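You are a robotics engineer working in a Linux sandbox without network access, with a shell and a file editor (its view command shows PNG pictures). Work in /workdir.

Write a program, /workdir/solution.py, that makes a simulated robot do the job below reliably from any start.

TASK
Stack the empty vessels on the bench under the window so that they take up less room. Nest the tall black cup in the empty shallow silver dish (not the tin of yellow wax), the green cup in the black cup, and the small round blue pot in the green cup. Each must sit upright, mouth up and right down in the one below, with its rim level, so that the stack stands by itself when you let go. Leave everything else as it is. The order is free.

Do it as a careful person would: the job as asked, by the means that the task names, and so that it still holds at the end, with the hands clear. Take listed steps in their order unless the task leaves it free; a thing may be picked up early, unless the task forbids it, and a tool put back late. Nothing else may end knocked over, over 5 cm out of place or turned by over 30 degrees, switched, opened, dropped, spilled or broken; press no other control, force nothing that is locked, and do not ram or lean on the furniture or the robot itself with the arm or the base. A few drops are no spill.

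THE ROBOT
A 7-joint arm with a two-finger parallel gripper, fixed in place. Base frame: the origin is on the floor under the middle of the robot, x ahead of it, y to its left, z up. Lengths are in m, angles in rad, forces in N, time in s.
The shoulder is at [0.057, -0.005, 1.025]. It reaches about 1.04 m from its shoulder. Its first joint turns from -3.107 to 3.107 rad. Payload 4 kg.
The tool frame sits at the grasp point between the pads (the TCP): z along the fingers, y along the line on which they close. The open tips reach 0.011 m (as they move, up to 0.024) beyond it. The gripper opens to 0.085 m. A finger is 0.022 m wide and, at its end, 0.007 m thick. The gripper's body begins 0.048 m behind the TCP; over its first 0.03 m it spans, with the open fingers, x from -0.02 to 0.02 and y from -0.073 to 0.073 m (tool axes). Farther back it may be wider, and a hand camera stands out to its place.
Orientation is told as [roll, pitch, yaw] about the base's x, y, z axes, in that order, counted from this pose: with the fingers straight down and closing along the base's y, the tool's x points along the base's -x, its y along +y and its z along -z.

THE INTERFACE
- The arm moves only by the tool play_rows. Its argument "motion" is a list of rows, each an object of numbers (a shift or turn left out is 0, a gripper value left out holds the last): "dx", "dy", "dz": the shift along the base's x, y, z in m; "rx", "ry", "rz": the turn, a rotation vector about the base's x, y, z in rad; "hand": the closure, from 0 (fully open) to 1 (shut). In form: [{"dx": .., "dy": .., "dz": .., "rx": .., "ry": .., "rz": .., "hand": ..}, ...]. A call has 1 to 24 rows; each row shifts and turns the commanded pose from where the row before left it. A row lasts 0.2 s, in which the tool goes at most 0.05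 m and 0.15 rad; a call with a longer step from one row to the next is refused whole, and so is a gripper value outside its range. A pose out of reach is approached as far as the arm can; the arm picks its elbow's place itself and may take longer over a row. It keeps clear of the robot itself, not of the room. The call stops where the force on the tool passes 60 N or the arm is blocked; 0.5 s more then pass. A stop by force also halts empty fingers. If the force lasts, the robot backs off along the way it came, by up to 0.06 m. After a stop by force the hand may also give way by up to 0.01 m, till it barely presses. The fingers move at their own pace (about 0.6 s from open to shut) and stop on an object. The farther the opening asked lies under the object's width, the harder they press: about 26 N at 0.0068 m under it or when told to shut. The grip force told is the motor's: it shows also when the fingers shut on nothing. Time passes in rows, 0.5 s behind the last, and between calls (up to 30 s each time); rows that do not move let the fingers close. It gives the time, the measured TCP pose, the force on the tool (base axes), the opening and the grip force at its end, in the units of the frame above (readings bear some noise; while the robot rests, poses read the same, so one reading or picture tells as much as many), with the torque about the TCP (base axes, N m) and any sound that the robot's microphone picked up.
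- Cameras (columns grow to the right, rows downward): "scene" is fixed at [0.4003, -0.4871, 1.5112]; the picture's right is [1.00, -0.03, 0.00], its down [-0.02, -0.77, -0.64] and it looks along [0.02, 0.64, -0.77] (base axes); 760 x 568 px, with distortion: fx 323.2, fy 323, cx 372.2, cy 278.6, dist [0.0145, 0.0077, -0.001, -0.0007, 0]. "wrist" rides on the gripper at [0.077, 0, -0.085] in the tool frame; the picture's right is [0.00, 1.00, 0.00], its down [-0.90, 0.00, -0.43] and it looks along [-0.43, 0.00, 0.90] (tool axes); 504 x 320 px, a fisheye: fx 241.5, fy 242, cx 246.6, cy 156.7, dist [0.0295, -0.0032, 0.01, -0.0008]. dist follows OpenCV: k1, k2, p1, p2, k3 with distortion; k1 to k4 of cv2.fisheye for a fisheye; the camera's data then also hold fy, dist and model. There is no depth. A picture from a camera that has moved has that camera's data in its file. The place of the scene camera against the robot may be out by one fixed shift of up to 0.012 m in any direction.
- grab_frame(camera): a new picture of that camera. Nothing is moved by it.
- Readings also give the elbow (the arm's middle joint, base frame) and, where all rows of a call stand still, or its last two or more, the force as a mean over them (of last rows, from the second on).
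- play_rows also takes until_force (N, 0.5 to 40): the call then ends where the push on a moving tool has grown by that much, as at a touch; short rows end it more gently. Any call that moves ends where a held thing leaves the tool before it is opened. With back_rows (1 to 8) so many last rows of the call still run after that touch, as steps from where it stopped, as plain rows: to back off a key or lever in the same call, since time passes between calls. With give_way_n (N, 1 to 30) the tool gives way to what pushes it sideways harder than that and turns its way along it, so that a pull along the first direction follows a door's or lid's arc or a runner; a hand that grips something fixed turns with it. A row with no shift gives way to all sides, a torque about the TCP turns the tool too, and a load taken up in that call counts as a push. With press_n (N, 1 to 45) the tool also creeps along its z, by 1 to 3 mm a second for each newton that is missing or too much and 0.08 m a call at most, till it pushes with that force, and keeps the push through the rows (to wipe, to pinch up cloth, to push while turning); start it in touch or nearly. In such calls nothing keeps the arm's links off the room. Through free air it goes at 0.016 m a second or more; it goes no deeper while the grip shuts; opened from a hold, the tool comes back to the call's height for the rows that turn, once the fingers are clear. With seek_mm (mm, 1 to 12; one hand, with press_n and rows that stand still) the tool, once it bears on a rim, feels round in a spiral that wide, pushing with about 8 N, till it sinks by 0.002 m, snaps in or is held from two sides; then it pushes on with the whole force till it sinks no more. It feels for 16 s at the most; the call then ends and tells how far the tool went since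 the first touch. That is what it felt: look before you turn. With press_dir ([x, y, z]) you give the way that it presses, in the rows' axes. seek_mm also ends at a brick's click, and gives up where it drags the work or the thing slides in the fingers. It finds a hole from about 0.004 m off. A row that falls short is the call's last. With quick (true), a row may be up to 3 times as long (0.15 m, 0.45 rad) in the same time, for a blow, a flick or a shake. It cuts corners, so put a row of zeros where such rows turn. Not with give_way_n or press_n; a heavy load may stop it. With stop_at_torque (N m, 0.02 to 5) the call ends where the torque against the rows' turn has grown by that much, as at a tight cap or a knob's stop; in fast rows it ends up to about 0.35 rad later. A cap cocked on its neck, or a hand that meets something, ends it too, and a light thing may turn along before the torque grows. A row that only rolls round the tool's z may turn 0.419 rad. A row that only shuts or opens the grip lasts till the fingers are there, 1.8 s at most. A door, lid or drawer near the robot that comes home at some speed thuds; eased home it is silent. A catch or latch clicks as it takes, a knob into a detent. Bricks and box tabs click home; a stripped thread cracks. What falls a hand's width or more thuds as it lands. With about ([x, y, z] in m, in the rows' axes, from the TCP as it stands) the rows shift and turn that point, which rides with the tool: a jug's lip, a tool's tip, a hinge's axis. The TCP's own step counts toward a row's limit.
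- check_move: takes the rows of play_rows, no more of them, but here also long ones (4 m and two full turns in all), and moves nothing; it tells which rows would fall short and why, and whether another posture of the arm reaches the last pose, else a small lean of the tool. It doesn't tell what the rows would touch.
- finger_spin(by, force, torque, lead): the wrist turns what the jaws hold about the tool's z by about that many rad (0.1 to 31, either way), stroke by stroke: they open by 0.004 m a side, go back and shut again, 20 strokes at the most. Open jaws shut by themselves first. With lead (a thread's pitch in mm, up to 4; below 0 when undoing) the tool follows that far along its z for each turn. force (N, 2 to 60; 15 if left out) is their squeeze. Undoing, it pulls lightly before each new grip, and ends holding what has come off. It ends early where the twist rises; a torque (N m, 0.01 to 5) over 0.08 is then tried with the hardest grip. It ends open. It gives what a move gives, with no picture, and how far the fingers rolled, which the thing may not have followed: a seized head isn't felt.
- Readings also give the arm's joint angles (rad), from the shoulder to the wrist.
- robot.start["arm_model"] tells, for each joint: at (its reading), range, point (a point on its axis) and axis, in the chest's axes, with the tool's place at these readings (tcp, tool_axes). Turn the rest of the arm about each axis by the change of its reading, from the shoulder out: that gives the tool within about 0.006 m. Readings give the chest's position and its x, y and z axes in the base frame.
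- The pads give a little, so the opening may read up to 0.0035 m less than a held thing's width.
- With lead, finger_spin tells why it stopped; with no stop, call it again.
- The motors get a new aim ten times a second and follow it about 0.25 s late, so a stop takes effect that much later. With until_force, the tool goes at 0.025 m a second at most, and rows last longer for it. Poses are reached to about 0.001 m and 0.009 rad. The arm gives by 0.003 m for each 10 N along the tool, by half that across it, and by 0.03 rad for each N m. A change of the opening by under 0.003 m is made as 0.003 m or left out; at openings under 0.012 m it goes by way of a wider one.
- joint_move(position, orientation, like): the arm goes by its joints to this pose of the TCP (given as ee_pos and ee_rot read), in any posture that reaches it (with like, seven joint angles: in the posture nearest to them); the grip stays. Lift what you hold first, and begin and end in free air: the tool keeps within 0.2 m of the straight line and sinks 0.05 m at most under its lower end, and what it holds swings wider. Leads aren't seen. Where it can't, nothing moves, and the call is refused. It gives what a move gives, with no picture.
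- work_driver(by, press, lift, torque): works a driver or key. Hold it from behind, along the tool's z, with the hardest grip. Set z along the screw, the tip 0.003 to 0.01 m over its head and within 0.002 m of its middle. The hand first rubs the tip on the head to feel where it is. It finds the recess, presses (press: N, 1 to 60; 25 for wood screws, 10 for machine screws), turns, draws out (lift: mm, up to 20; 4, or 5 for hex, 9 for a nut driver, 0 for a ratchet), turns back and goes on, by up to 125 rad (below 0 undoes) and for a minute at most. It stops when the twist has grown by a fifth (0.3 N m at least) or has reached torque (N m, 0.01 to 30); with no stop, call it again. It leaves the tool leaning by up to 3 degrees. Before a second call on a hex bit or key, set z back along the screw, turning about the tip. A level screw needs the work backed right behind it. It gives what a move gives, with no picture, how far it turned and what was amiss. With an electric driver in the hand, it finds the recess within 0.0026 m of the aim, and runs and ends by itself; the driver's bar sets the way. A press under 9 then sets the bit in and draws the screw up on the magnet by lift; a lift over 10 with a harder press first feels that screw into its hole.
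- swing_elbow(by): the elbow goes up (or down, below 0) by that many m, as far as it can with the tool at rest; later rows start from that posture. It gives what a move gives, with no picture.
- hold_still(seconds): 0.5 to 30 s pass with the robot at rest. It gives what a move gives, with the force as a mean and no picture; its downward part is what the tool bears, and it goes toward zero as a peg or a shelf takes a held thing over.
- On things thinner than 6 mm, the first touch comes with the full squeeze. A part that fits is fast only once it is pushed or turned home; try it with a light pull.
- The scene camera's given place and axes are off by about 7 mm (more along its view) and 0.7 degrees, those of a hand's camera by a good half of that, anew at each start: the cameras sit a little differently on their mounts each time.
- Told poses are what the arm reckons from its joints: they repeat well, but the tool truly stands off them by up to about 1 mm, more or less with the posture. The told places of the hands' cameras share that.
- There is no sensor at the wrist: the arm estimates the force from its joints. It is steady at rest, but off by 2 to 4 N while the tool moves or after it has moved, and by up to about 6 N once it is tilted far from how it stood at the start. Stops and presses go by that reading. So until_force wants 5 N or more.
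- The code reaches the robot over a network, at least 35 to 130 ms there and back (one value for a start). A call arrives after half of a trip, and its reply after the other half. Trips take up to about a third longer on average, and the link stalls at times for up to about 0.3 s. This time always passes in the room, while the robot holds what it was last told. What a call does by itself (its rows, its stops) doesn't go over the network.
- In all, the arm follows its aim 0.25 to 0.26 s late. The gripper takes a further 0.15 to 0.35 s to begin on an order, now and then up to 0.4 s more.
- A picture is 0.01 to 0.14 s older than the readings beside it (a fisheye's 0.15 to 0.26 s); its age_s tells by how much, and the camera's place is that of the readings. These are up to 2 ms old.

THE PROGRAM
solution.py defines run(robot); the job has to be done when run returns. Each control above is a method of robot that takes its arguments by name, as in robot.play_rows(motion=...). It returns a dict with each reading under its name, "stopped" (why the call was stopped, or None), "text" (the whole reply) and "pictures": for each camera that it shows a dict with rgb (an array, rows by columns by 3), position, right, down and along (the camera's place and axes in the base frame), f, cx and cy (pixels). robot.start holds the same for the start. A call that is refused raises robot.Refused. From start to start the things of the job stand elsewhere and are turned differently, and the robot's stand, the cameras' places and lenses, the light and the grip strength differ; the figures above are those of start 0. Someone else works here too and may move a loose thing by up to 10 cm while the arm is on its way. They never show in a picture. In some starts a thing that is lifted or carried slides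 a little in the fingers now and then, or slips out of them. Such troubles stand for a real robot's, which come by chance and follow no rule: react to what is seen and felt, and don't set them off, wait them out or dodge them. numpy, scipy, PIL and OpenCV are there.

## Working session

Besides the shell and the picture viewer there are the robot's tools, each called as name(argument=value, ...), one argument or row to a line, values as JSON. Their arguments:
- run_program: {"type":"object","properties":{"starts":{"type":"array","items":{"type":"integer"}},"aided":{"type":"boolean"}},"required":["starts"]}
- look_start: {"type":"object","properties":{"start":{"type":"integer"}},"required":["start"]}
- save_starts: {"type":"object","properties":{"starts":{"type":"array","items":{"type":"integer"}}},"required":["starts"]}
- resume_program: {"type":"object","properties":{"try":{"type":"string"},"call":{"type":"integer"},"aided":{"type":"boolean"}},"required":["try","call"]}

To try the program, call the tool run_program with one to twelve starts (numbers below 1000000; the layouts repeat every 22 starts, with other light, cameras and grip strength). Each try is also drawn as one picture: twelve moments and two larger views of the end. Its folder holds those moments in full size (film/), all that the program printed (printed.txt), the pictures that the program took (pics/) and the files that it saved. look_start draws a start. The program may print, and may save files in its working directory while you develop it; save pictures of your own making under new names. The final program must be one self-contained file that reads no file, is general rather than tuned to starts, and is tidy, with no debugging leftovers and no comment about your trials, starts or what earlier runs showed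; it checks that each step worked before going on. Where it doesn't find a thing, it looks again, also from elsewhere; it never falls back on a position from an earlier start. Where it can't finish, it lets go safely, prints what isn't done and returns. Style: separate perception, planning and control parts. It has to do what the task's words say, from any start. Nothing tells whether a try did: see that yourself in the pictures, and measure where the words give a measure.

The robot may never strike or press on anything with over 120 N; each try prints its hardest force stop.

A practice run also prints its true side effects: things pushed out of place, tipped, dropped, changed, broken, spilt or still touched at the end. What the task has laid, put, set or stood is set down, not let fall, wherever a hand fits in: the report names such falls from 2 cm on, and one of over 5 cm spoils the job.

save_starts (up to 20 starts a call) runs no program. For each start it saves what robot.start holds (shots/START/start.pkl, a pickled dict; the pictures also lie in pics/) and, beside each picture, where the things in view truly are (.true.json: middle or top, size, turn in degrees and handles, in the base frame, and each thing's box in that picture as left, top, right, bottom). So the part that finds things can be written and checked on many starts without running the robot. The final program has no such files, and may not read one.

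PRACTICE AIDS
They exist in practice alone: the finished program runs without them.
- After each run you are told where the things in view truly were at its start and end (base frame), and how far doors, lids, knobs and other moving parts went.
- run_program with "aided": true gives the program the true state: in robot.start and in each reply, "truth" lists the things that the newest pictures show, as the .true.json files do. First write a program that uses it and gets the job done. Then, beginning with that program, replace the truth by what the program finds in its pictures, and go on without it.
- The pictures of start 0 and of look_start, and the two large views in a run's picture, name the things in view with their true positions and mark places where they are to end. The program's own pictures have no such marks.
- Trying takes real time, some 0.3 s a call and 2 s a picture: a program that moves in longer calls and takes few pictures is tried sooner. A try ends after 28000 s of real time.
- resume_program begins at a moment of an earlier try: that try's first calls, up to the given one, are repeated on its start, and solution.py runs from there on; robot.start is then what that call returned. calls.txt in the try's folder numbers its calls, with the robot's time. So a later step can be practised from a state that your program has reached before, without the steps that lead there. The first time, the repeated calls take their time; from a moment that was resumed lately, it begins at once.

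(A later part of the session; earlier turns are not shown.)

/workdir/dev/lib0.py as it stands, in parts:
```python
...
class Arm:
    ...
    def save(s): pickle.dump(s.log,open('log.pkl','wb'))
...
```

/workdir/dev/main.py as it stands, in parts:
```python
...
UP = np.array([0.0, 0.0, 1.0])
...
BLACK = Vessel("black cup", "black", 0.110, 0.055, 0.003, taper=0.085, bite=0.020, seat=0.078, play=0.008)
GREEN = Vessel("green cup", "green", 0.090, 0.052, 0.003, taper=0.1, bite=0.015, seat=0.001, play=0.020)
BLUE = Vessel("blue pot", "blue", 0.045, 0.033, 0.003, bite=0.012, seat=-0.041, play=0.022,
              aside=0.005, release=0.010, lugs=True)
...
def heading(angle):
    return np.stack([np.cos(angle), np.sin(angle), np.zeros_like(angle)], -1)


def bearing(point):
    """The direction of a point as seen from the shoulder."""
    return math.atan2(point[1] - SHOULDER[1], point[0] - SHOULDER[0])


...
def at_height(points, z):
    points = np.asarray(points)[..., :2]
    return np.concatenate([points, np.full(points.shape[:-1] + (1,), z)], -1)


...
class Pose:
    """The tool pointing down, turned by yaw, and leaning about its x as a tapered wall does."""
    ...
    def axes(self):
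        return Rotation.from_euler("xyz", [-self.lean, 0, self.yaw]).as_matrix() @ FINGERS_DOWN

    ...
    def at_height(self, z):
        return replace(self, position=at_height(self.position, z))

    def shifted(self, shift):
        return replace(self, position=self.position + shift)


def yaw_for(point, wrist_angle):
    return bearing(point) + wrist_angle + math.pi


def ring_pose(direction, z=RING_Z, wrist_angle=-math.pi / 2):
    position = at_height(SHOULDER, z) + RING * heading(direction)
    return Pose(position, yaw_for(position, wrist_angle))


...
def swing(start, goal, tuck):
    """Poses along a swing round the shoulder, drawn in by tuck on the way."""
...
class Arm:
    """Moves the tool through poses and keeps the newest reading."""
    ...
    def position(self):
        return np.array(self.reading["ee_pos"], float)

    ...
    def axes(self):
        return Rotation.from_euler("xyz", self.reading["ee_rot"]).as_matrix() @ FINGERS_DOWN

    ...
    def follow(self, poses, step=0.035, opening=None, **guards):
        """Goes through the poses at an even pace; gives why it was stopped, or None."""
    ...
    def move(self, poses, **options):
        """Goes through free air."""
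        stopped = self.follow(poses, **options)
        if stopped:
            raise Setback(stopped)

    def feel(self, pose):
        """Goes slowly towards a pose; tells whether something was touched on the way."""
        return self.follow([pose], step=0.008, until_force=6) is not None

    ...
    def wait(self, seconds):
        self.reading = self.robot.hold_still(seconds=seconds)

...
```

```bash
cd /workdir && ev(){ grep -v "^  pic" runs/$1/events.txt | sed 's/q=\[.*\]//' | cut -c1-150; }; echo 54; ev 012_start54 | sed -n '/^pick \[.black/,/^recover/p' | head -50
```

```text
54
pick ['black'] truth silver[0.392 0.247 0.936]/0 black[0.301 0.399 1.01 ]/0 green[0.469 0.115 0.99 ]/0 blue[ 0.542 -0.086  0.946]/0
  play_rows t=26.7 p=[0.2616, 0.3598, 1.0636] r=[-0.086, 0.0, 2.369] gap=0.03 gf=0.1 F=[-0.7, -1.4, 0.6]  
    spot_rim black [0.301  0.4013 1.01  ] 0.92  (0.13,){} err=[0.  2.3 0. ] tilt=0
    fit_rim black [0.3009 0.4004 1.0112] 0.00 110 (){} err=[-0.1  1.4  1.2] tilt=0
  play_rows t=27.7 p=[0.2631, 0.3611, 1.0461] r=[-0.086, 0.0, 2.369] gap=0.03 gf=0.1 F=[-1.7, -1.8, 1.0]  
  play_rows t=29.7 p=[0.2648, 0.3623, 1.0143] r=[-0.086, 0.0, 2.369] gap=0.03 gf=0.0 F=[-0.7, -2.8, 1.1]  
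  play_rows t=31.6 p=[0.264, 0.3627, 1.0144] r=[-0.079, 0.005, 2.368] gap=0.0055 gf=34.9 F=[0.2, -1.1, 0.7]  
  play_rows t=32.6 p=[0.2644, 0.3634, 1.0342] r=[-0.082, -0.007, 2.369] gap=0.0055 gf=35.2 F=[-1.0, -0.9, -0.6]  
    spot_rim black [0.2982 0.4041 1.03  ] 0.93  (0.014,){'least_shown': 0.4, 'by_colour': False} err=[-1.8  3.1 -0. ] tilt=1
    fit_rim black [0.3013 0.4024 1.0316] 0.00 77 (){} err=[1.3 1.4 1.6] tilt=1
    fit_rim black [0.3013 0.4024 1.0316] 0.00 78 (){'unknowns': 5} err=[1.3 1.4 1.6] tilt=1
place ['silver'] truth silver[0.392 0.247 0.936]/0 black[0.3   0.401 1.03 ]/1 green[0.469 0.115 0.99 ]/0 blue[ 0.542 -0.086  0.946]/0
  play_rows t=35.7 p=[0.3419, 0.2236, 1.0546] r=[-0.091, 0.002, 1.991] gap=0.0055 gf=34.8 F=[-0.3, -2.1, 1.7]  
    spot_rim black [0.3876 0.2492 1.0524] 0.97  (0.014,){'least_shown': 0.4, 'by_colour': False} err=[-2.4  4.2  1.4] tilt=0
    fit_rim black [0.3904 0.2462 1.0516] 0.00 80 (){} err=[0.4 1.2 0.6] tilt=0
    fit_rim black [0.3904 0.2462 1.0516] 0.00 81 (){'unknowns': 5} err=[0.4 1.2 0.6] tilt=0
    spot_rim silver [0.3945 0.2484 0.9208] 0.81  (0.012,){'least_shown': 0.3, 'by_colour': False} err=[  2.5   1.4 -15.2] tilt=0
    fit_rim silver [0.3929 0.251  0.9208] 0.00 56 (){'unknowns': 2} err=[  0.9   4.  -15.2] tilt=0
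  play_rows t=36.6 p=[0.3432, 0.2267, 1.0547] r=[-0.082, -0.005, 1.991] gap=0.0055 gf=34.8 F=[-0.2, -2.6, 0.7]  
  play_rows t=39.1 p=[0.3434, 0.2266, 1.0177] r=[-0.09, 0.002, 1.983] gap=0.0055 gf=35.1 F=[-2.7, -1.2, 2.2]  stopped in row 7: the force on the tool 
  play_rows t=40.3 p=[0.3426, 0.2267, 1.0551] r=[-0.087, 0.002, 1.991] gap=0.0055 gf=34.9 F=[-0.1, -0.9, -0.8]  
  play_rows t=42.0 p=[0.3434, 0.2259, 1.0555] r=[-0.077, -0.004, 1.991] gap=0.0055 gf=34.6 F=[0.8, -0.1, 0.3]  
    spot_rim black [0.3889 0.2515 1.0518] 0.97  (0.014,){'least_shown': 0.4, 'by_colour': False} err=[-1.1  3.5  0.8] tilt=1
    fit_rim black [0.3922 0.2494 1.051 ] 0.00 80 (){} err=[ 2.2  1.4 -0. ] tilt=1
    fit_rim black [0.3921 0.2491 1.0518] 0.01 80 (){'unknowns': 5} err=[2.1 1.1 0.8] tilt=1
    spot_rim silver [0.3936 0.2486 0.9208] 0.82  (0.012,){'least_shown': 0.3, 'by_colour': False} err=[  0.6   1.6 -15.2] tilt=0
    fit_rim silver [0.3944 0.2518 0.9208] 0.00 60 (){'unknowns': 2} err=[  1.4   4.8 -15.2] tilt=0
  play_rows t=43.1 p=[0.3443, 0.2265, 1.055] r=[-0.082, 0.002, 1.993] gap=0.0055 gf=35.3 F=[-1.3, -0.8, -0.1]  
  play_rows t=45.5 p=[0.3444, 0.227, 1.018] r=[-0.082, 0.002, 1.991] gap=0.0055 gf=34.4 F=[-0.4, -2.0, 0.1]  stopped in row 6: the force on the tool c
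  play_rows t=46.7 p=[0.3444, 0.2265, 1.0561] r=[-0.087, -0.004, 1.991] gap=0.0055 gf=34.8 F=[-0.2, -1.9, -0.8]  
  play_rows t=48.5 p=[0.3434, 0.2266, 1.0558] r=[-0.093, 0.002, 1.982] gap=0.0055 gf=34.9 F=[-0.3, -1.8, 1.6]  
    spot_rim black [0.3915 0.2527 1.0521] 0.97  (0.014,){'least_shown': 0.4, 'by_colour': False} err=[-0.5  4.7 -0.9] tilt=0
    fit_rim black [0.3923 0.2489 1.0537] 0.00 80 (){} err=[0.3 0.9 0.7] tilt=0
    fit_rim black [0.3923 0.2489 1.0537] 0.00 80 (){'unknowns': 5} err=[0.3 0.9 0.7] tilt=0
    spot_rim silver [0.3989 0.2501 0.9208] 0.83  (0.012,){'least_shown': 0.3, 'by_colour': False} err=[  4.9   2.1 -15.2] tilt=0
    fit_rim silver [0.3949 0.2517 0.9208] 0.00 60 (){'unknowns': 2} err=[  0.9   3.7 -15.2] tilt=0
  play_rows t=49.4 p=[0.3465, 0.2287, 1.0561] r=[-0.08, 0.002, 1.996] gap=0.0055 gf=35.1 F=[-0.2, -1.5, -0.6]  
  play_rows t=52.0 p=[0.3445, 0.2283, 1.0178] r=[-0.084, 0.002, 1.997] gap=0.0055 gf=34.7 F=[-2.0, -1.3, 2.8]  stopped in row 6: the force on the tool
  play_rows t=53.3 p=[0.3455, 0.2284, 1.0561] r=[-0.087, -0.004, 1.988] gap=0.0055 gf=35.0 F=[-0.3, -1.7, -0.6]  
recover [] truth silver[0.395 0.248 0.936]/0 black[0.393 0.25  1.053]/0 green[0.469 0.115 0.99 ]/0 blue[ 0.542 -0.086  0.946]/0
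pick ['black'] truth silver[0.395 0.248 0.936]/0 black[0.301 0.4   1.01 ]/0 green[0.469 0.115 0.99 ]/0 blue[ 0.542 -0.086  0.946]/0
  play_rows t=71.1 p=[0.2613, 0.3617, 1.0649] r=[-0.089, 0.001, 2.368] gap=0.03 gf=0.0 F=[-0.5, -1.8, 0.0]  
    spot_rim black [0.3024 0.402  1.01  ] 0.93  (0.13,){} err=[1.4 2.  0. ] tilt=0
    fit_rim black [0.3011 0.4017 1.0092] 0.00 114 (){} err=[ 0.1  1.7 -0.8] tilt=0
  play_rows t=71.9 p=[0.2627, 0.3616, 1.0443] r=[-0.078, 0.005, 2.368] gap=0.03 gf=0.1 F=[-1.1, -1.4, 2.3]  
  play_rows t=73.8 p=[0.265, 0.3644, 1.0142] r=[-0.084, -0.007, 2.377] gap=0.03 gf=0.1 F=[-0.6, -1.7, 1.3]  
  play_rows t=75.1 p=[0.265, 0.3644, 1.0142] r=[-0.082, -0.007, 2.377] gap=0.0051 gf=35.0 F=[-1.3, -1.6, 1.0]  
  play_rows t=76.1 p=[0.2644, 0.3641, 1.0354] r=[-0.086, 0.001, 2.367] gap=0.0051 gf=35.2 F=[-0.7, -1.8, -1.1]  
    spot_rim black [0.2999 0.4041 1.0314] 0.93  (0.014,){'least_shown': 0.4, 'by_colour': False} err=[-1.1  3.1 -0.6] tilt=1
    fit_rim black [0.3013 0.4041 1.033 ] 0.00 77 (){} err=[0.3 3.1 1. ] tilt=1
```

```bash
cd /workdir && cat > dev/exp_tail.py <<'E'

def run(robot):
    arm = Arm(robot)
    def tell(tag):
        rep = robot.grab_frame(camera='wrist'); t = rep['truth']; t = t['things'] if isinstance(t, dict) else t
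        x = [x for x in t if x['name'] == 'plaster cup']
        r = arm.reading
        print(tag, r['clock'], r['ee_pos'], r['finger_gap'], r['grasp_force'], (r['stopped'] or '')[:40], [(y['centre'], y['tilt']) for y in x])
    p = arm.pose
    if DEEPER:
        p = p.shifted(DEEPER * p.axes[:, 2]); arm.move([p], step=0.01)
    arm.reading = robot.play_rows(motion=[{"hand": 1 - GAP / 0.085}]); tell('shut')
    arm.follow([p.shifted(0.02 * UP)], step=0.012); tell('lift')
    s = arm.follow([p.shifted(0.135 * UP), p.shifted(0.135 * UP + 0.1 * heading(p.yaw))], step=STEP); tell('up')
    arm.wait(1.5); tell('end')
E
mk(){ (cat dev/main.py; echo "GAP,DEEPER,STEP=$1,$2,$3"; cat dev/exp_tail.py) > solution.py; }; mk 0.003 0 0.028
```

```text
(no output)
```

resume_program(
  try="012_start45",
  call=49,
  aided=true,
)

```text
start 45: the program ran to its end; ended at 66 s after 8 calls; force stops 0; side effects: trowel tub is still touched; picture: runs/013_start45/film.png
truly, at the start (base frame, m): mixing cup middle [0.31, 0.424, 0.955], turned -114.0 degrees; hard oil dish middle [0.247, 0.279, 0.918], turned -46.0 degrees; plaster cup middle [0.433, 0.127, 0.945], turned -121.0 degrees; back box middle [0.585, -0.018, 0.923], turned -47.0 degrees; mixer paddle middle [0.198, 0.622, 1.172], turned to 0.0 degrees (shut 0.0, open 360.0); filler mixer head middle [0.219, 0.643, 1.394], slid to 0.0 (shut 0.0, open 0.17); oil brush middle [0.516, 0.318, 0.908], turned -41.0 degrees; filler mixer speed dial middle [0.317, 0.631, 0.98], turned to 0.0 degrees (shut 0.0, open 150.0)
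truly, at the end (base frame, m): mixing cup middle [0.248, 0.279, 0.959], turned -109.0 degrees; hard oil dish middle [0.248, 0.279, 0.918], turned -47.0 degrees; plaster cup middle [0.422, 0.226, 1.08], turned -115.0 degrees; back box middle [0.585, -0.018, 0.923], turned -47.0 degrees; oil brush middle [0.516, 0.318, 0.908], turned -41.0 degrees; wax sponge middle [0.672, 0.163, 0.916]; open wax tin middle [0.639, 0.421, 0.914], turned -45.0 degrees; glass cleaner spray trigger middle [0.787, 0.302, 1.125], turned to -0.0 degrees (shut 0.0, open 20.0); mixer paddle middle [0.198, 0.622, 1.172], turned to 0.0 degrees (shut 0.0, open 360.0); filler mixer speed dial middle [0.317, 0.631, 0.98], turned to 0.0 degrees (shut 0.0, open 150.0)
truly, parts that move: mixer paddle turns from 0 (shut) to 360 (open) degrees: 0 at the start, 0 to 0 on the way, 0 at the end; filler mixer head slides from 0 (shut) to 170 (open) mm: 0 at the start, 0 to 0 on the way, 0 at the end; filler mixer speed dial turns from 0 (shut) to 150 (open) degrees: 0 at the start, 0 to 0 on the way, 0 at the end; glass cleaner spray trigger turns from 0 (shut) to 20 (open) degrees: -0 at the start, -0 to -0 on the way, -0 at the end
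shut 59.3 [0.3833, 0.1225, 0.9983] 0.0053 39.1  [([0.434, 0.128, 0.945], 0)]
lift 60.5 [0.3837, 0.123, 1.0185] 0.0053 39.3  [([0.433, 0.128, 0.965], 1)]
up 63.5 [0.3719, 0.2207, 1.1335] 0.0048 38.3  [([0.422, 0.226, 1.08], 1)]
end 65.7 [0.3719, 0.2208, 1.1332] 0.0048 37.8  [([0.422, 0.226, 1.08], 1)]
```

```bash
cd /workdir && cat > dev/mk.sh <<'E'
(cat dev/main.py; echo "GAP,DEEPER,STEP=$1,$2,$3"; cat dev/exp_tail.py) > solution.py
E
sh dev/mk.sh 0 0 0.028
```

```text
(no output)
```

resume_program(
  try="012_start45",
  call=49,
  aided=true,
)

```text
start 45: the program ran to its end; ended at 65 s after 8 calls; force stops 0; side effects: trowel tub is still touched; picture: runs/014_start45/film.png
truly, at the start (base frame, m): mixing cup middle [0.31, 0.424, 0.955], turned -114.0 degrees; hard oil dish middle [0.247, 0.279, 0.918], turned -46.0 degrees; plaster cup middle [0.433, 0.127, 0.945], turned -121.0 degrees; back box middle [0.585, -0.018, 0.923], turned -47.0 degrees; mixer paddle middle [0.198, 0.622, 1.172], turned to 0.0 degrees (shut 0.0, open 360.0); filler mixer head middle [0.219, 0.643, 1.394], slid to 0.0 (shut 0.0, open 0.17); oil brush middle [0.516, 0.318, 0.908], turned -41.0 degrees; filler mixer speed dial middle [0.317, 0.631, 0.98], turned to 0.0 degrees (shut 0.0, open 150.0)
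truly, at the end (base frame, m): mixing cup middle [0.248, 0.279, 0.959], turned -109.0 degrees; hard oil dish middle [0.248, 0.279, 0.918], turned -47.0 degrees; plaster cup middle [0.422, 0.228, 1.08], turned -119.0 degrees; back box middle [0.585, -0.018, 0.923], turned -47.0 degrees; oil brush middle [0.516, 0.318, 0.908], turned -41.0 degrees; wax sponge middle [0.672, 0.163, 0.916]; open wax tin middle [0.639, 0.421, 0.914], turned -45.0 degrees; glass cleaner spray trigger middle [0.787, 0.302, 1.125], turned to -0.0 degrees (shut 0.0, open 20.0); mixer paddle middle [0.198, 0.622, 1.172], turned to 0.0 degrees (shut 0.0, open 360.0); filler mixer speed dial middle [0.317, 0.631, 0.98], turned to 0.0 degrees (shut 0.0, open 150.0)
truly, parts that move: mixer paddle turns from 0 (shut) to 360 (open) degrees: 0 at the start, 0 to 0 on the way, 0 at the end; filler mixer head slides from 0 (shut) to 170 (open) mm: 0 at the start, 0 to 0 on the way, 0 at the end; filler mixer speed dial turns from 0 (shut) to 150 (open) degrees: 0 at the start, 0 to 0 on the way, 0 at the end; glass cleaner spray trigger turns from 0 (shut) to 20 (open) degrees: -0 at the start, -0 to -0 on the way, -0 at the end
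shut 59.1 [0.3834, 0.1225, 0.9983] 0.0053 38.8  [([0.434, 0.128, 0.945], 0)]
lift 60.2 [0.3836, 0.1227, 1.0184] 0.0053 39.6  [([0.433, 0.128, 0.964], 1)]
up 62.5 [0.3717, 0.2235, 1.1325] 0.0053 39.3  [([0.422, 0.229, 1.08], 0)]
end 64.8 [0.3713, 0.2225, 1.1329] 0.0053 38.7  [([0.422, 0.228, 1.08], 0)]
```

```bash
cd /workdir && python3 - <<'E'
import pickle,numpy as np
from PIL import Image
ims=[]
for r in ('012_start45','011_start2'):
    L=pickle.load(open(f'runs/{r}/log.pkl','rb'))
    i=[k for k,x in enumerate(L) if x['cam']=='scene'][1]
    print(r,i,[ (k,x['tag']) for k,x in enumerate(L)][i-2:i+8])
    ims.append(np.asarray(Image.fromarray(np.asarray(L[i]['pic']['rgb'],np.uint8)).resize((504,377))))
    ims.append(np.pad(np.asarray(L[i+1]['pic']['rgb'],np.uint8),((0,57),(0,0),(0,0))))
Image.fromarray(np.vstack([np.hstack(ims[:2]),np.hstack(ims[2:])])).save('/tmp/a.png')
E
```

```text
012_start45 20 [(18, 'glance inspect'), (19, 'glance inspect'), (20, 'survey inspect'), (21, 'sweep survey'), (22, 'sweep survey'), (23, 'glance inspect'), (24, 'glance inspect'), (25, 'survey inspect'), (26, 'sweep survey'), (27, 'sweep survey')]
011_start2 9 [(7, 'glance pick'), (8, 'glance inspect'), (9, 'survey inspect'), (10, 'sweep survey'), (11, 'sweep survey'), (12, 'glance inspect'), (13, 'glance pick'), (14, 'check_hold pick'), (15, 'check_hold line_up'), (16, 'glance inspect')]
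```

View /tmp/a.png

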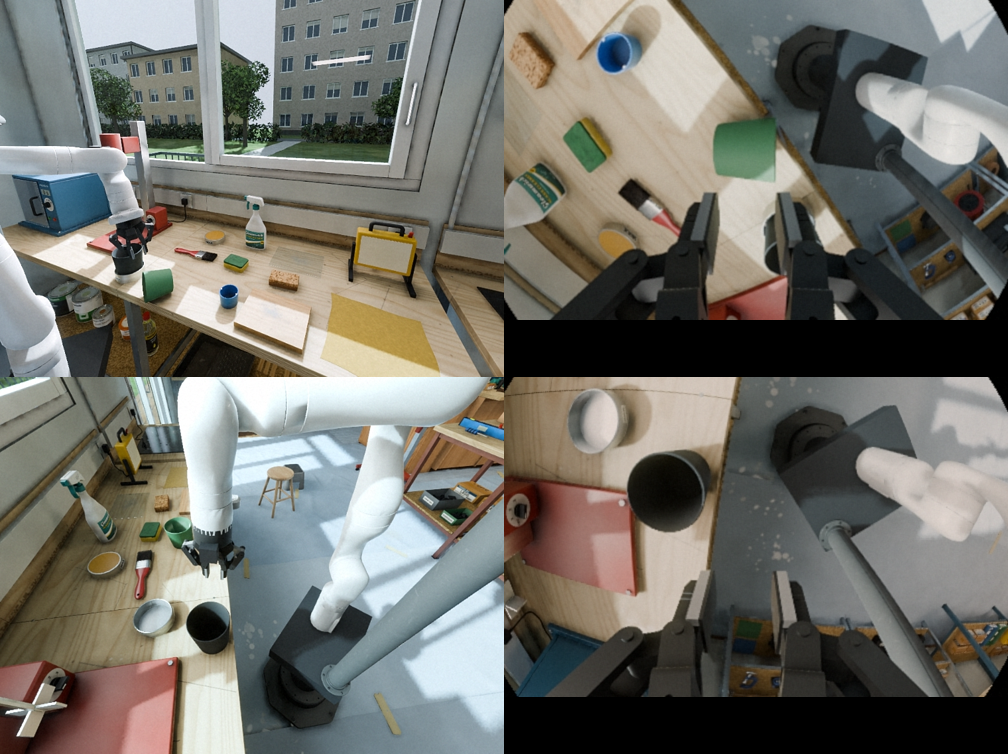

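```bash
cd /workdir && cat > dev/exp2.py <<'E'

def run(robot):
    from PIL import Image
    arm = Arm(robot); T = {}
    def note(rep):
        t = rep['truth']; t = t['things'] if isinstance(t, dict) else t
        for x in t: T[x['name']] = x
    note(robot.start)
    def tell(tag, name, save=False):
        rep = robot.grab_frame(camera='wrist'); note(rep)
        if save: Image.fromarray(np.asarray(rep['pictures']['wrist']['rgb'], np.uint8)).save(f"in_{name.split()[0]}_{tag}.png")
        r = arm.reading; x = T[name]
        print(tag, r['clock'], r['ee_pos'], 'gap', r['finger_gap'], 'gf', r['grasp_force'], r['wrist_force'], (r['stopped'] or '')[:50], 'rel', np.round(1000 * (np.array(x['centre']) - r['ee_pos']), 1), x['tilt'], x['yaw'])
    def hand(o):
        arm.reading = robot.play_rows(motion=[{"hand": 1 - o / 0.085}])
    arm.move([ring_pose(bearing(arm.position), arm.position[2], arm.wrist_angle), ring_pose(0.0)])
    for name, v, enter, spread, bite in (('plaster cup', GREEN, 0.045, 0.085, 0.025), ('back box', BLUE, 0.012, 0.05, 0.02), ('mixing cup', BLACK, 0.05, 0.085, 0.025)):
        for _ in range(2):
            c = np.array(T[name]['centre']); rim = at_height(c, v.standing); yaw = yaw_for(rim, -1.8)
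            arm.move(swing(arm.pose, Pose(at_height(rim, 1.13), yaw), 0), opening=enter); tell('over', name, True)
        rim = at_height(T[name]['centre'], v.standing)
        p = Pose(rim + (0.02 - bite) * UP, yaw)
        arm.move([p.shifted(0.04 * UP)]); arm.feel(p); tell('in', name)
        hand(spread); tell('spread', name, True)
        arm.follow([p.shifted(0.02 * UP)], step=0.012); tell('lift', name)
        arm.follow([p.shifted(0.135 * UP), p.shifted(0.135 * UP - 0.1 * heading(p.yaw))], step=0.028); tell('up', name, True)
        arm.follow([p.shifted(0.135 * UP), p.shifted(0.02 * UP)], step=0.028); tell('back', name)
        arm.feel(p.shifted(-0.008 * UP)); tell('down', name)
        hand(enter); tell('free', name)
        arm.move([p.at_height(1.13)])
E
cat dev/main.py dev/exp2.py > solution.py
```

```text
(no output)
```

run_program(
  starts=[47],
  aided=true,
)

```text
start 47: the program ran to its end; ended at 75 s after 62 calls; force stops 0; side effects: none; picture: runs/015_start47/film.png
truly, at the start (base frame, m): mixing cup middle [0.421, 0.371, 0.955], turned 135.0 degrees; hard oil dish middle [0.384, 0.112, 0.918], turned 8.0 degrees; plaster cup middle [0.432, -0.053, 0.945], turned -73.0 degrees; back box middle [0.379, -0.276, 0.923], turned -153.0 degrees; mixer paddle middle [0.63, 0.3, 1.172], turned to 0.0 degrees (shut 0.0, open 360.0); filler mixer head middle [0.659, 0.3, 1.394], slid to 0.0 (shut 0.0, open 0.17)
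truly, at the end (base frame, m): mixing cup middle [0.419, 0.374, 0.955], turned 134.0 degrees; hard oil dish middle [0.384, 0.112, 0.918], turned 8.0 degrees; plaster cup middle [0.434, -0.045, 0.945], turned -73.0 degrees; back box middle [0.411, -0.317, 0.923], turned -157.0 degrees; mixer paddle middle [0.63, 0.3, 1.172], turned to 0.0 degrees (shut 0.0, open 360.0); filler mixer head middle [0.659, 0.3, 1.394], slid to 0.0 (shut 0.0, open 0.17); filler mixer speed dial middle [0.72, 0.222, 0.98], turned to 0.0 degrees (shut 0.0, open 150.0); paint shaker timer dial middle [0.51, 0.732, 1.075], turned to 0.0 degrees (shut 0.0, open 120.0); paint shaker stop button middle [0.516, 0.708, 0.99], slid to -0.0 (shut 0.0, open 0.003)
truly, parts that move: mixer paddle turns from 0 (shut) to 360 (open) degrees: 0 at the start, 0 to 0 on the way, 0 at the end; filler mixer head slides from 0 (shut) to 170 (open) mm: 0 at the start, 0 to 0 on the way, 0 at the end; filler mixer speed dial turns from 0 (shut) to 150 (open) degrees: 0 at the start, 0 to 0 on the way, 0 at the end; glass cleaner spray trigger turns from 0 (shut) to 20 (open) degrees: -0 at the start, -0 to -0 on the way, -0 at the end; paint shaker timer dial turns from 0 (shut) to 120 (open) degrees: 0 at the start, 0 to 0 on the way, 0 at the end; paint shaker stop button slides from 0 (shut) to 3 (open) mm: -0 at the start, -0 to -0 on the way, -0 at the end
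 [0.9, 2.3, -1.6]  rel [  1.4   3.5 -33.9] 5 -73.0
up 21.1 [0.3973, -0.147, 1.1194] gap 0.0859 gf 0.1 [-0.3, 1.2, 1.7]  rel [  0.7   5.  -33.4] 6 -72.0
back 23.7 [0.4328, -0.0526, 1.0049] gap 0.0859 gf 0.0 [-0.2, 1.2, 2.3]  rel [  1.2   4.6 -32.9] 6 -72.0
down 26.0 [0.4321, -0.0524, 0.9812] gap 0.0864 gf 0.0 [3.0, 2.5, 3.0] stopped in row 4: the force on the tool changed by rel [  0.9   4.4 -33.2] 4 -73.0
free 27.6 [0.432, -0.0531, 0.9805] gap 0.0451 gf 0.1 [1.4, 0.8, 1.0]  rel [  2.    8.1 -35.5] 0 -73.0
over 32.4 [0.3794, -0.2757, 1.1296] gap 0.012 gf 0.0 [1.3, 0.5, 0.4]  rel [  -0.4   -0.3 -206.6] 0 -153.0
over 34.2 [0.3786, -0.2761, 1.1295] gap 0.012 gf 0.1 [0.4, 1.1, 0.3]  rel [ 4.000e-01  1.000e-01 -2.065e+02] 0 -153.0
in 38.4 [0.3791, -0.2753, 0.9449] gap 0.012 gf 0.1 [0.6, -0.1, 1.5]  rel [ -0.1  -0.7 -21.9] 0 -153.0
spread 40.7 [0.379, -0.2752, 0.9457] gap 0.048 gf 0.1 [0.7, 0.2, 2.8]  rel [  2.    0.2 -22.7] 0 -154.0
lift 42.5 [0.3788, -0.2767, 0.9657] gap 0.048 gf 0.1 [0.1, 2.5, 1.7]  rel [  6.2  -3.3 -41.7] 2 -155.0
up 45.0 [0.2986, -0.3352, 1.0789] gap 0.0512 gf 0.1 [3.2, -0.1, -0.3]  rel [  87.4   53.2 -155.9] 0 -153.0
back 47.5 [0.3792, -0.2763, 0.9648] gap 0.0512 gf 0.0 [0.2, -0.8, 3.6]  rel [ 33.8 -43.7 -41.8] 0 -160.0
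down 48.8 [0.3792, -0.2768, 0.9656] gap 0.0492 gf 0.1 [-0.4, 1.4, 4.8] stopped in row 2: the force on the tool changed by rel [ 33.8 -42.2 -42.6] 0 -160.0
free 50.3 [0.3793, -0.2762, 0.9649] gap 0.012 gf 0.0 [0.7, -0.5, 1.4]  rel [ 28.7 -33.8 -29.9] 28 -157.0
over 56.9 [0.4208, 0.371, 1.1291] gap 0.0499 gf 0.0 [1.8, -0.4, -0.6]  rel [   0.2    0.  -174.1] 0 135.0
over 58.0 [0.4219, 0.3713, 1.1304] gap 0.0499 gf 0.1 [0.8, -0.9, -0.8]  rel [  -0.9   -0.3 -175.4] 0 135.0
in 61.8 [0.4208, 0.3708, 1.0046] gap 0.0499 gf 0.1 [1.2, -0.6, 0.6]  rel [  0.2   0.2 -49.6] 0 135.0
spread 63.3 [0.4208, 0.3708, 1.0046] gap 0.0852 gf 0.1 [1.2, -0.6, -0.2]  rel [ -1.8   2.2 -45.6] 3 135.0
lift 64.6 [0.4209, 0.3712, 1.0253] gap 0.0852 gf 0.0 [1.0, 0.4, -0.9]  rel [ -0.9   1.8 -46.3] 3 135.0
up 67.0 [0.4748, 0.2868, 1.1398] gap 0.0852 gf 0.0 [-0.7, 1.5, 1.4]  rel [ -0.8   2.2 -45.8] 2 135.0
back 69.5 [0.4213, 0.3715, 1.0249] gap 0.0852 gf 0.0 [-1.1, 2.3, -1.7]  rel [ -1.3   2.5 -45.9] 2 134.0
down 71.6 [0.4208, 0.3709, 1.0021] gap 0.0852 gf 0.0 [-0.9, 2.4, 1.7] stopped in row 4: the force on the tool changed by rel [ -0.8   2.1 -46.1] 1 134.0
free 73.3 [0.4209, 0.3709, 1.0028] gap 0.0499 gf 0.1 [-1.1, 3.2, 1.2]  rel [ -1.9   3.1 -47.8] 0 134.0
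```

```bash
cd /workdir && head -8 runs/015_start47/printed.txt | cut -c1-160; python3 - <<'E'
from PIL import Image; import numpy as np
r='runs/015_start47/'
ims=[np.asarray(Image.open(r+f'in_{n}_{t}.png')) for n,t in (('plaster','spread'),('plaster','up'),('back','spread'),('mixing','up'))]
Image.fromarray(np.vstack([np.hstack(ims[:2]),np.hstack(ims[2:])])).save('/tmp/a.png')
E
```

```text
over 10.6 [0.432, -0.0538, 1.13] gap 0.0451 gf 0.2 [0.5, 0.8, -0.5]  rel [   0.     0.8 -185. ] 0 -73.0
over 11.7 [0.432, -0.0517, 1.1302] gap 0.0451 gf 0.0 [1.1, 0.8, -0.6]  rel [   0.    -1.3 -185.2] 0 -73.0
in 15.6 [0.4321, -0.0531, 0.9844] gap 0.0451 gf 0.2 [0.7, 1.5, 1.0]  rel [ -0.1   0.1 -39.4] 0 -73.0
spread 17.2 [0.4321, -0.0531, 0.9843] gap 0.0859 gf 0.0 [0.7, 1.5, 0.5]  rel [  0.9   4.1 -33.3] 6 -73.0
lift 18.5 [0.4316, -0.0525, 1.0059] gap 0.0859 gf 0.1 [0.9, 2.3, -1.6]  rel [  1.4   3.5 -33.9] 5 -73.0
up 21.1 [0.3973, -0.147, 1.1194] gap 0.0859 gf 0.1 [-0.3, 1.2, 1.7]  rel [  0.7   5.  -33.4] 6 -72.0
back 23.7 [0.4328, -0.0526, 1.0049] gap 0.0859 gf 0.0 [-0.2, 1.2, 2.3]  rel [  1.2   4.6 -32.9] 6 -72.0
down 26.0 [0.4321, -0.0524, 0.9812] gap 0.0864 gf 0.0 [3.0, 2.5, 3.0] stopped in row 4: the force on the tool changed by rel [  0.9   4.4 -33.2] 4 -73.0
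```

View /tmp/a.png

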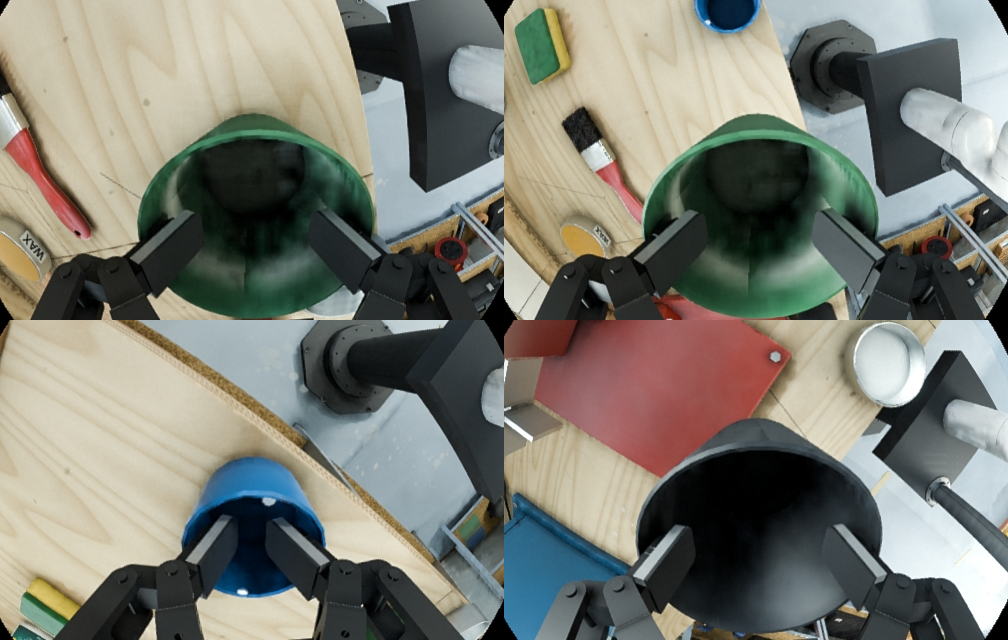

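```bash
cd /workdir && grep -v "^  pic" runs/012_start54/events.txt | sed 's/F=.*q=\[.*\]//' | cut -c1-150 | sed -n '/^inspect \[.silver/,/^inspect \[.black/p' | head -8; python3 - <<'E'
import glob,re,collections,numpy as np
d=collections.defaultdict(list); z=collections.defaultdict(list); sc=collections.defaultdict(list)
for f in sorted(glob.glob('runs/01[012]_*/events.txt')):
    tag=None
    for l in open(f):
        if l.startswith('  pic'): tag=l.split('[')[1].split(']')[0].replace("'",'')
        m=re.match(r"\s+fit_rim (\w+) \[(.*?)\] (\S+) (\d+) (.*) err=\[(.*)\] tilt=(\d+)",l)
        if m:
            e=np.array(m[6].split(),float)
            if "'unknowns': 5" in m[5]: d[m[1],tag].append((float(m[3]),int(m[7])))
            elif 'glance' in tag and abs(e[:2]).max()<20: z[m[1],tag].append(e[2])
        m=re.match(r"\s+spot_rim silver \[(.*?)\] (\S+) .*0.25",l)
        if m: sc['dish round foot'].append(float(m[2]))
for k,v in d.items():
    v=np.array(v); print(k,len(v),'tilt est sorted top',np.sort(v[:,0])[::-1][:5],'true max',v[:,1].max())
for k,v in z.items(): print(k,len(v),np.round(np.sort(v)[[0,1,2,-3,-2,-1]],1))
print({k:sorted(v) for k,v in sc.items()})
E
```

```text
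inspect ['silver'] truth silver[0.392 0.247 0.936]/0 black[0.301 0.399 1.01 ]/0 green[0.469 0.115 0.99 ]/0 blue[ 0.542 -0.086  0.946]/0
  play_rows t=23.1 p=[0.3395, 0.2216, 1.0799] r=[0.0, -0.002, 1.983] gap=0.03 gf=0.0  
    spot_rim silver [0.3898 0.2418 0.936 ] 0.79  (0.13,){} err=[-2.2 -5.2  0. ] tilt=0
    fit_rim silver [0.3907 0.2466 0.9208] 0.00 160 (){} err=[ -1.3  -0.4 -15.2] tilt=0
inspect ['black'] truth silver[0.392 0.247 0.936]/0 black[0.301 0.399 1.01 ]/0 green[0.469 0.115 0.99 ]/0 blue[ 0.542 -0.086  0.946]/0
inspect ['silver'] truth silver[0.395 0.248 0.936]/0 black[0.301 0.4   1.01 ]/0 green[0.469 0.115 0.99 ]/0 blue[ 0.542 -0.086  0.946]/0
  play_rows t=66.7 p=[0.3453, 0.2292, 1.0801] r=[0.002, -0.003, 1.993] gap=0.03 gf=0.0  
    spot_rim silver [0.3938 0.2528 0.9208] 0.85  (0.13,){} err=[ -1.2   4.8 -15.2] tilt=0
('black', 'check_hold, pick') 20 tilt est sorted top [0.04 0.03 0.03 0.03 0.03] true max 2.0
('black', 'check_hold, line_up') 21 tilt est sorted top [0.05 0.05 0.04 0.03 0.03] true max 1.0
('black', 'glance, inspect') 18 tilt est sorted top [0.08 0.06 0.05 0.04 0.04] true max 0.0
('green', 'check_hold, pick') 19 tilt est sorted top [0.07 0.03 0.03 0.03 0.02] true max 2.0
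('green', 'check_hold, line_up') 18 tilt est sorted top [0.07 0.06 0.06 0.04 0.04] true max 2.0
('green', 'glance, inspect') 12 tilt est sorted top [0.13 0.09 0.06 0.06 0.04] true max 1.0
('blue', 'check_hold, pick') 11 tilt est sorted top [0.12 0.02 0.02 0.02 0.02] true max 4.0
('blue', 'check_hold, line_up') 11 tilt est sorted top [0.1  0.05 0.05 0.01 0.01] true max 4.0
('blue', 'glance, inspect') 11 tilt est sorted top [0.04 0.02 0.02 0.02 0.02] true max 1.0
('silver', 'glance, inspect') 19 [-15.2  -5.6  -3.6   5.2   6.   10.8]
('black', 'glance, inspect') 44 [-13.6  -6.   -5.6   3.2   3.2   3.6]
('black', 'glance, pick') 21 [-3.2 -2.4 -2.   2.   2.   2.4]
('green', 'glance, inspect') 40 [-51.4 -49.2 -44.    2.4   3.6   8.2]
('green', 'glance, pick') 19 [-0.8 -0.4 -0.4  2.   2.   2.4]
('blue', 'glance, inspect') 27 [-7.7 -7.7 -6.5  3.5  3.5  3.9]
('blue', 'glance, pick') 11 [1.1 2.3 2.7 3.9 4.3 4.3]
{'dish round foot': [0.63, 0.72, 0.74, 0.75, 0.78, 0.79, 0.8, 0.81, 0.82, 0.83, 0.84, 0.84, 0.86, 0.87, 0.88, 0.88, 0.88, 0.9]}
```

```bash
cd /workdir && python3 - <<'E'
import glob,re,collections,numpy as np
from scipy.spatial.transform import Rotation as R
from scipy.optimize import least_squares
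sc=collections.defaultdict(list); P=[]
for f in sorted(glob.glob('runs/01[012]_*/events.txt')):
    if '55' in f: continue
    for l in open(f):
        if l.startswith('  pic'): tag=l.split('[')[1].split(']')[0].replace("'",'')
        m=re.match(r"\s+spot_rim (\w+) \[(.*?)\] (\S+) +(.*) err=\[(.*)\]",l)
        if m and np.abs(np.array(m[5].split(),float)).max()<20: sc[m[1],tag,m[4][:7]].append(float(m[3]))
        m=re.match(r".* p=(\[.*?\]) r=(\[.*?\]).* q=(\[.*?\])",l)
        if m: P.append([eval(m[i]) for i in (1,2,3)])
for k,v in sorted(sc.items()): print(k,len(v),np.sort(v)[:4])
p=np.array([x[0] for x in P]); z=np.array([(R.from_euler('xyz',x[1]).as_matrix()@np.diag([-1,1,-1]))[:,2] for x in P]); q=np.array([x[2] for x in P])
L=np.sqrt(.4208**2+.3143**2+2*.4208*.3143*np.cos(q[:,3]))
r=least_squares(lambda a: np.linalg.norm(p-a[0]*z-[.057,-.005,1.025],axis=1)-L,[.3]); print(r.x,np.abs(r.fun).max(),L.max(),q[:,3].min(),q[:,6].min(),q[:,6].max())
import pickle; d=pickle.load(open('shots/0/start.pkl','rb')); print([j['range'] for j in d['arm_model']['joints']] if 'joints' in d['arm_model'] else d['arm_model'])
E
```

```text
('black', 'check_hold, line_up', '(0.012,') 16 [0.86 0.87 0.87 0.88]
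('black', 'check_hold, line_up', '(0.014,') 22 [0.9  0.92 0.93 0.93]
('black', 'check_hold, pick', '(0.014,') 21 [0.91 0.92 0.93 0.93]
('black', 'glance, inspect', '(0.13,)') 46 [0.7  0.78 0.8  0.81]
('black', 'glance, pick', '(0.13,)') 22 [0.81 0.84 0.85 0.89]
('blue', 'check_hold, line_up', '(0.014,') 11 [0.86 0.88 0.89 0.9 ]
('blue', 'check_hold, pick', '(0.014,') 27 [0.74 0.74 0.75 0.75]
('blue', 'glance, inspect', '(0.13,)') 42 [0.47 0.81 0.83 0.83]
('blue', 'glance, pick', '(0.13,)') 28 [0.43 0.82 0.84 0.84]
('green', 'check_hold, line_up', '(0.012,') 11 [0.84 0.85 0.86 0.89]
('green', 'check_hold, line_up', '(0.014,') 16 [0.85 0.9  0.9  0.91]
('green', 'check_hold, pick', '(0.014,') 19 [0.81 0.86 0.86 0.87]
('green', 'glance, inspect', '(0.13,)') 54 [0.42 0.59 0.59 0.88]
('green', 'glance, pick', '(0.13,)') 19 [0.88 0.88 0.89 0.89]
('silver', 'check_hold, line_up', '(0.012,') 22 [0.79 0.8  0.81 0.81]
('silver', 'glance, inspect', '(0.01,)') 17 [0.63 0.72 0.74 0.75]
('silver', 'glance, inspect', '(0.13,)') 20 [0.79 0.84 0.85 0.86]
[0.30471534] 0.007408995990805578 0.7347974011127745 0.058 -2.925 2.775
{'at': [-0.52831, 0.06336, 0.43494, 1.30027, -0.02723, 1.78338, -2.18411], 'range': [[-3.05433, 3.05433], [-2.19911, 2.19911], [-3.05433, 3.05433], [0.03491, 2.53073], [-3.05433, 3.05433], [-2.04204, 2.04204], [-3.05433, 3.05433]], 'point': [[0.06, 0.0, -0.1284], [0.0573, -0.0046, 0.0], [0.0656, -0.0169, 0.21], [0.0823, -0.0199, 0.4197], [0.2049, -0.1828, 0.4636], [0.2647, -0.2673, 0.486], [0.2649, -0.2672, 0.3186]], 'axis': [[0.0, 0.0, 1.0], [0.504, 0.8637, 0.0], [-0.0547, 0.0319, -0.998], [0.8203, 0.5713, -0.0267], [-0.5632, 0.7988, -0.2113], [0.8173, 0.5762, -0.0001], [-0.0001, 0.0003, 1.0]], 'slides': [False, False, False, False, False, False, False], 'tcp': [0.2649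, -0.2673, 0.1765], 'tool_axes': [[-1.0, -0.0008, -0.0001], [-0.0008, 1.0, -0.0003], [0.0001, -0.0003, -1.0]]}
```

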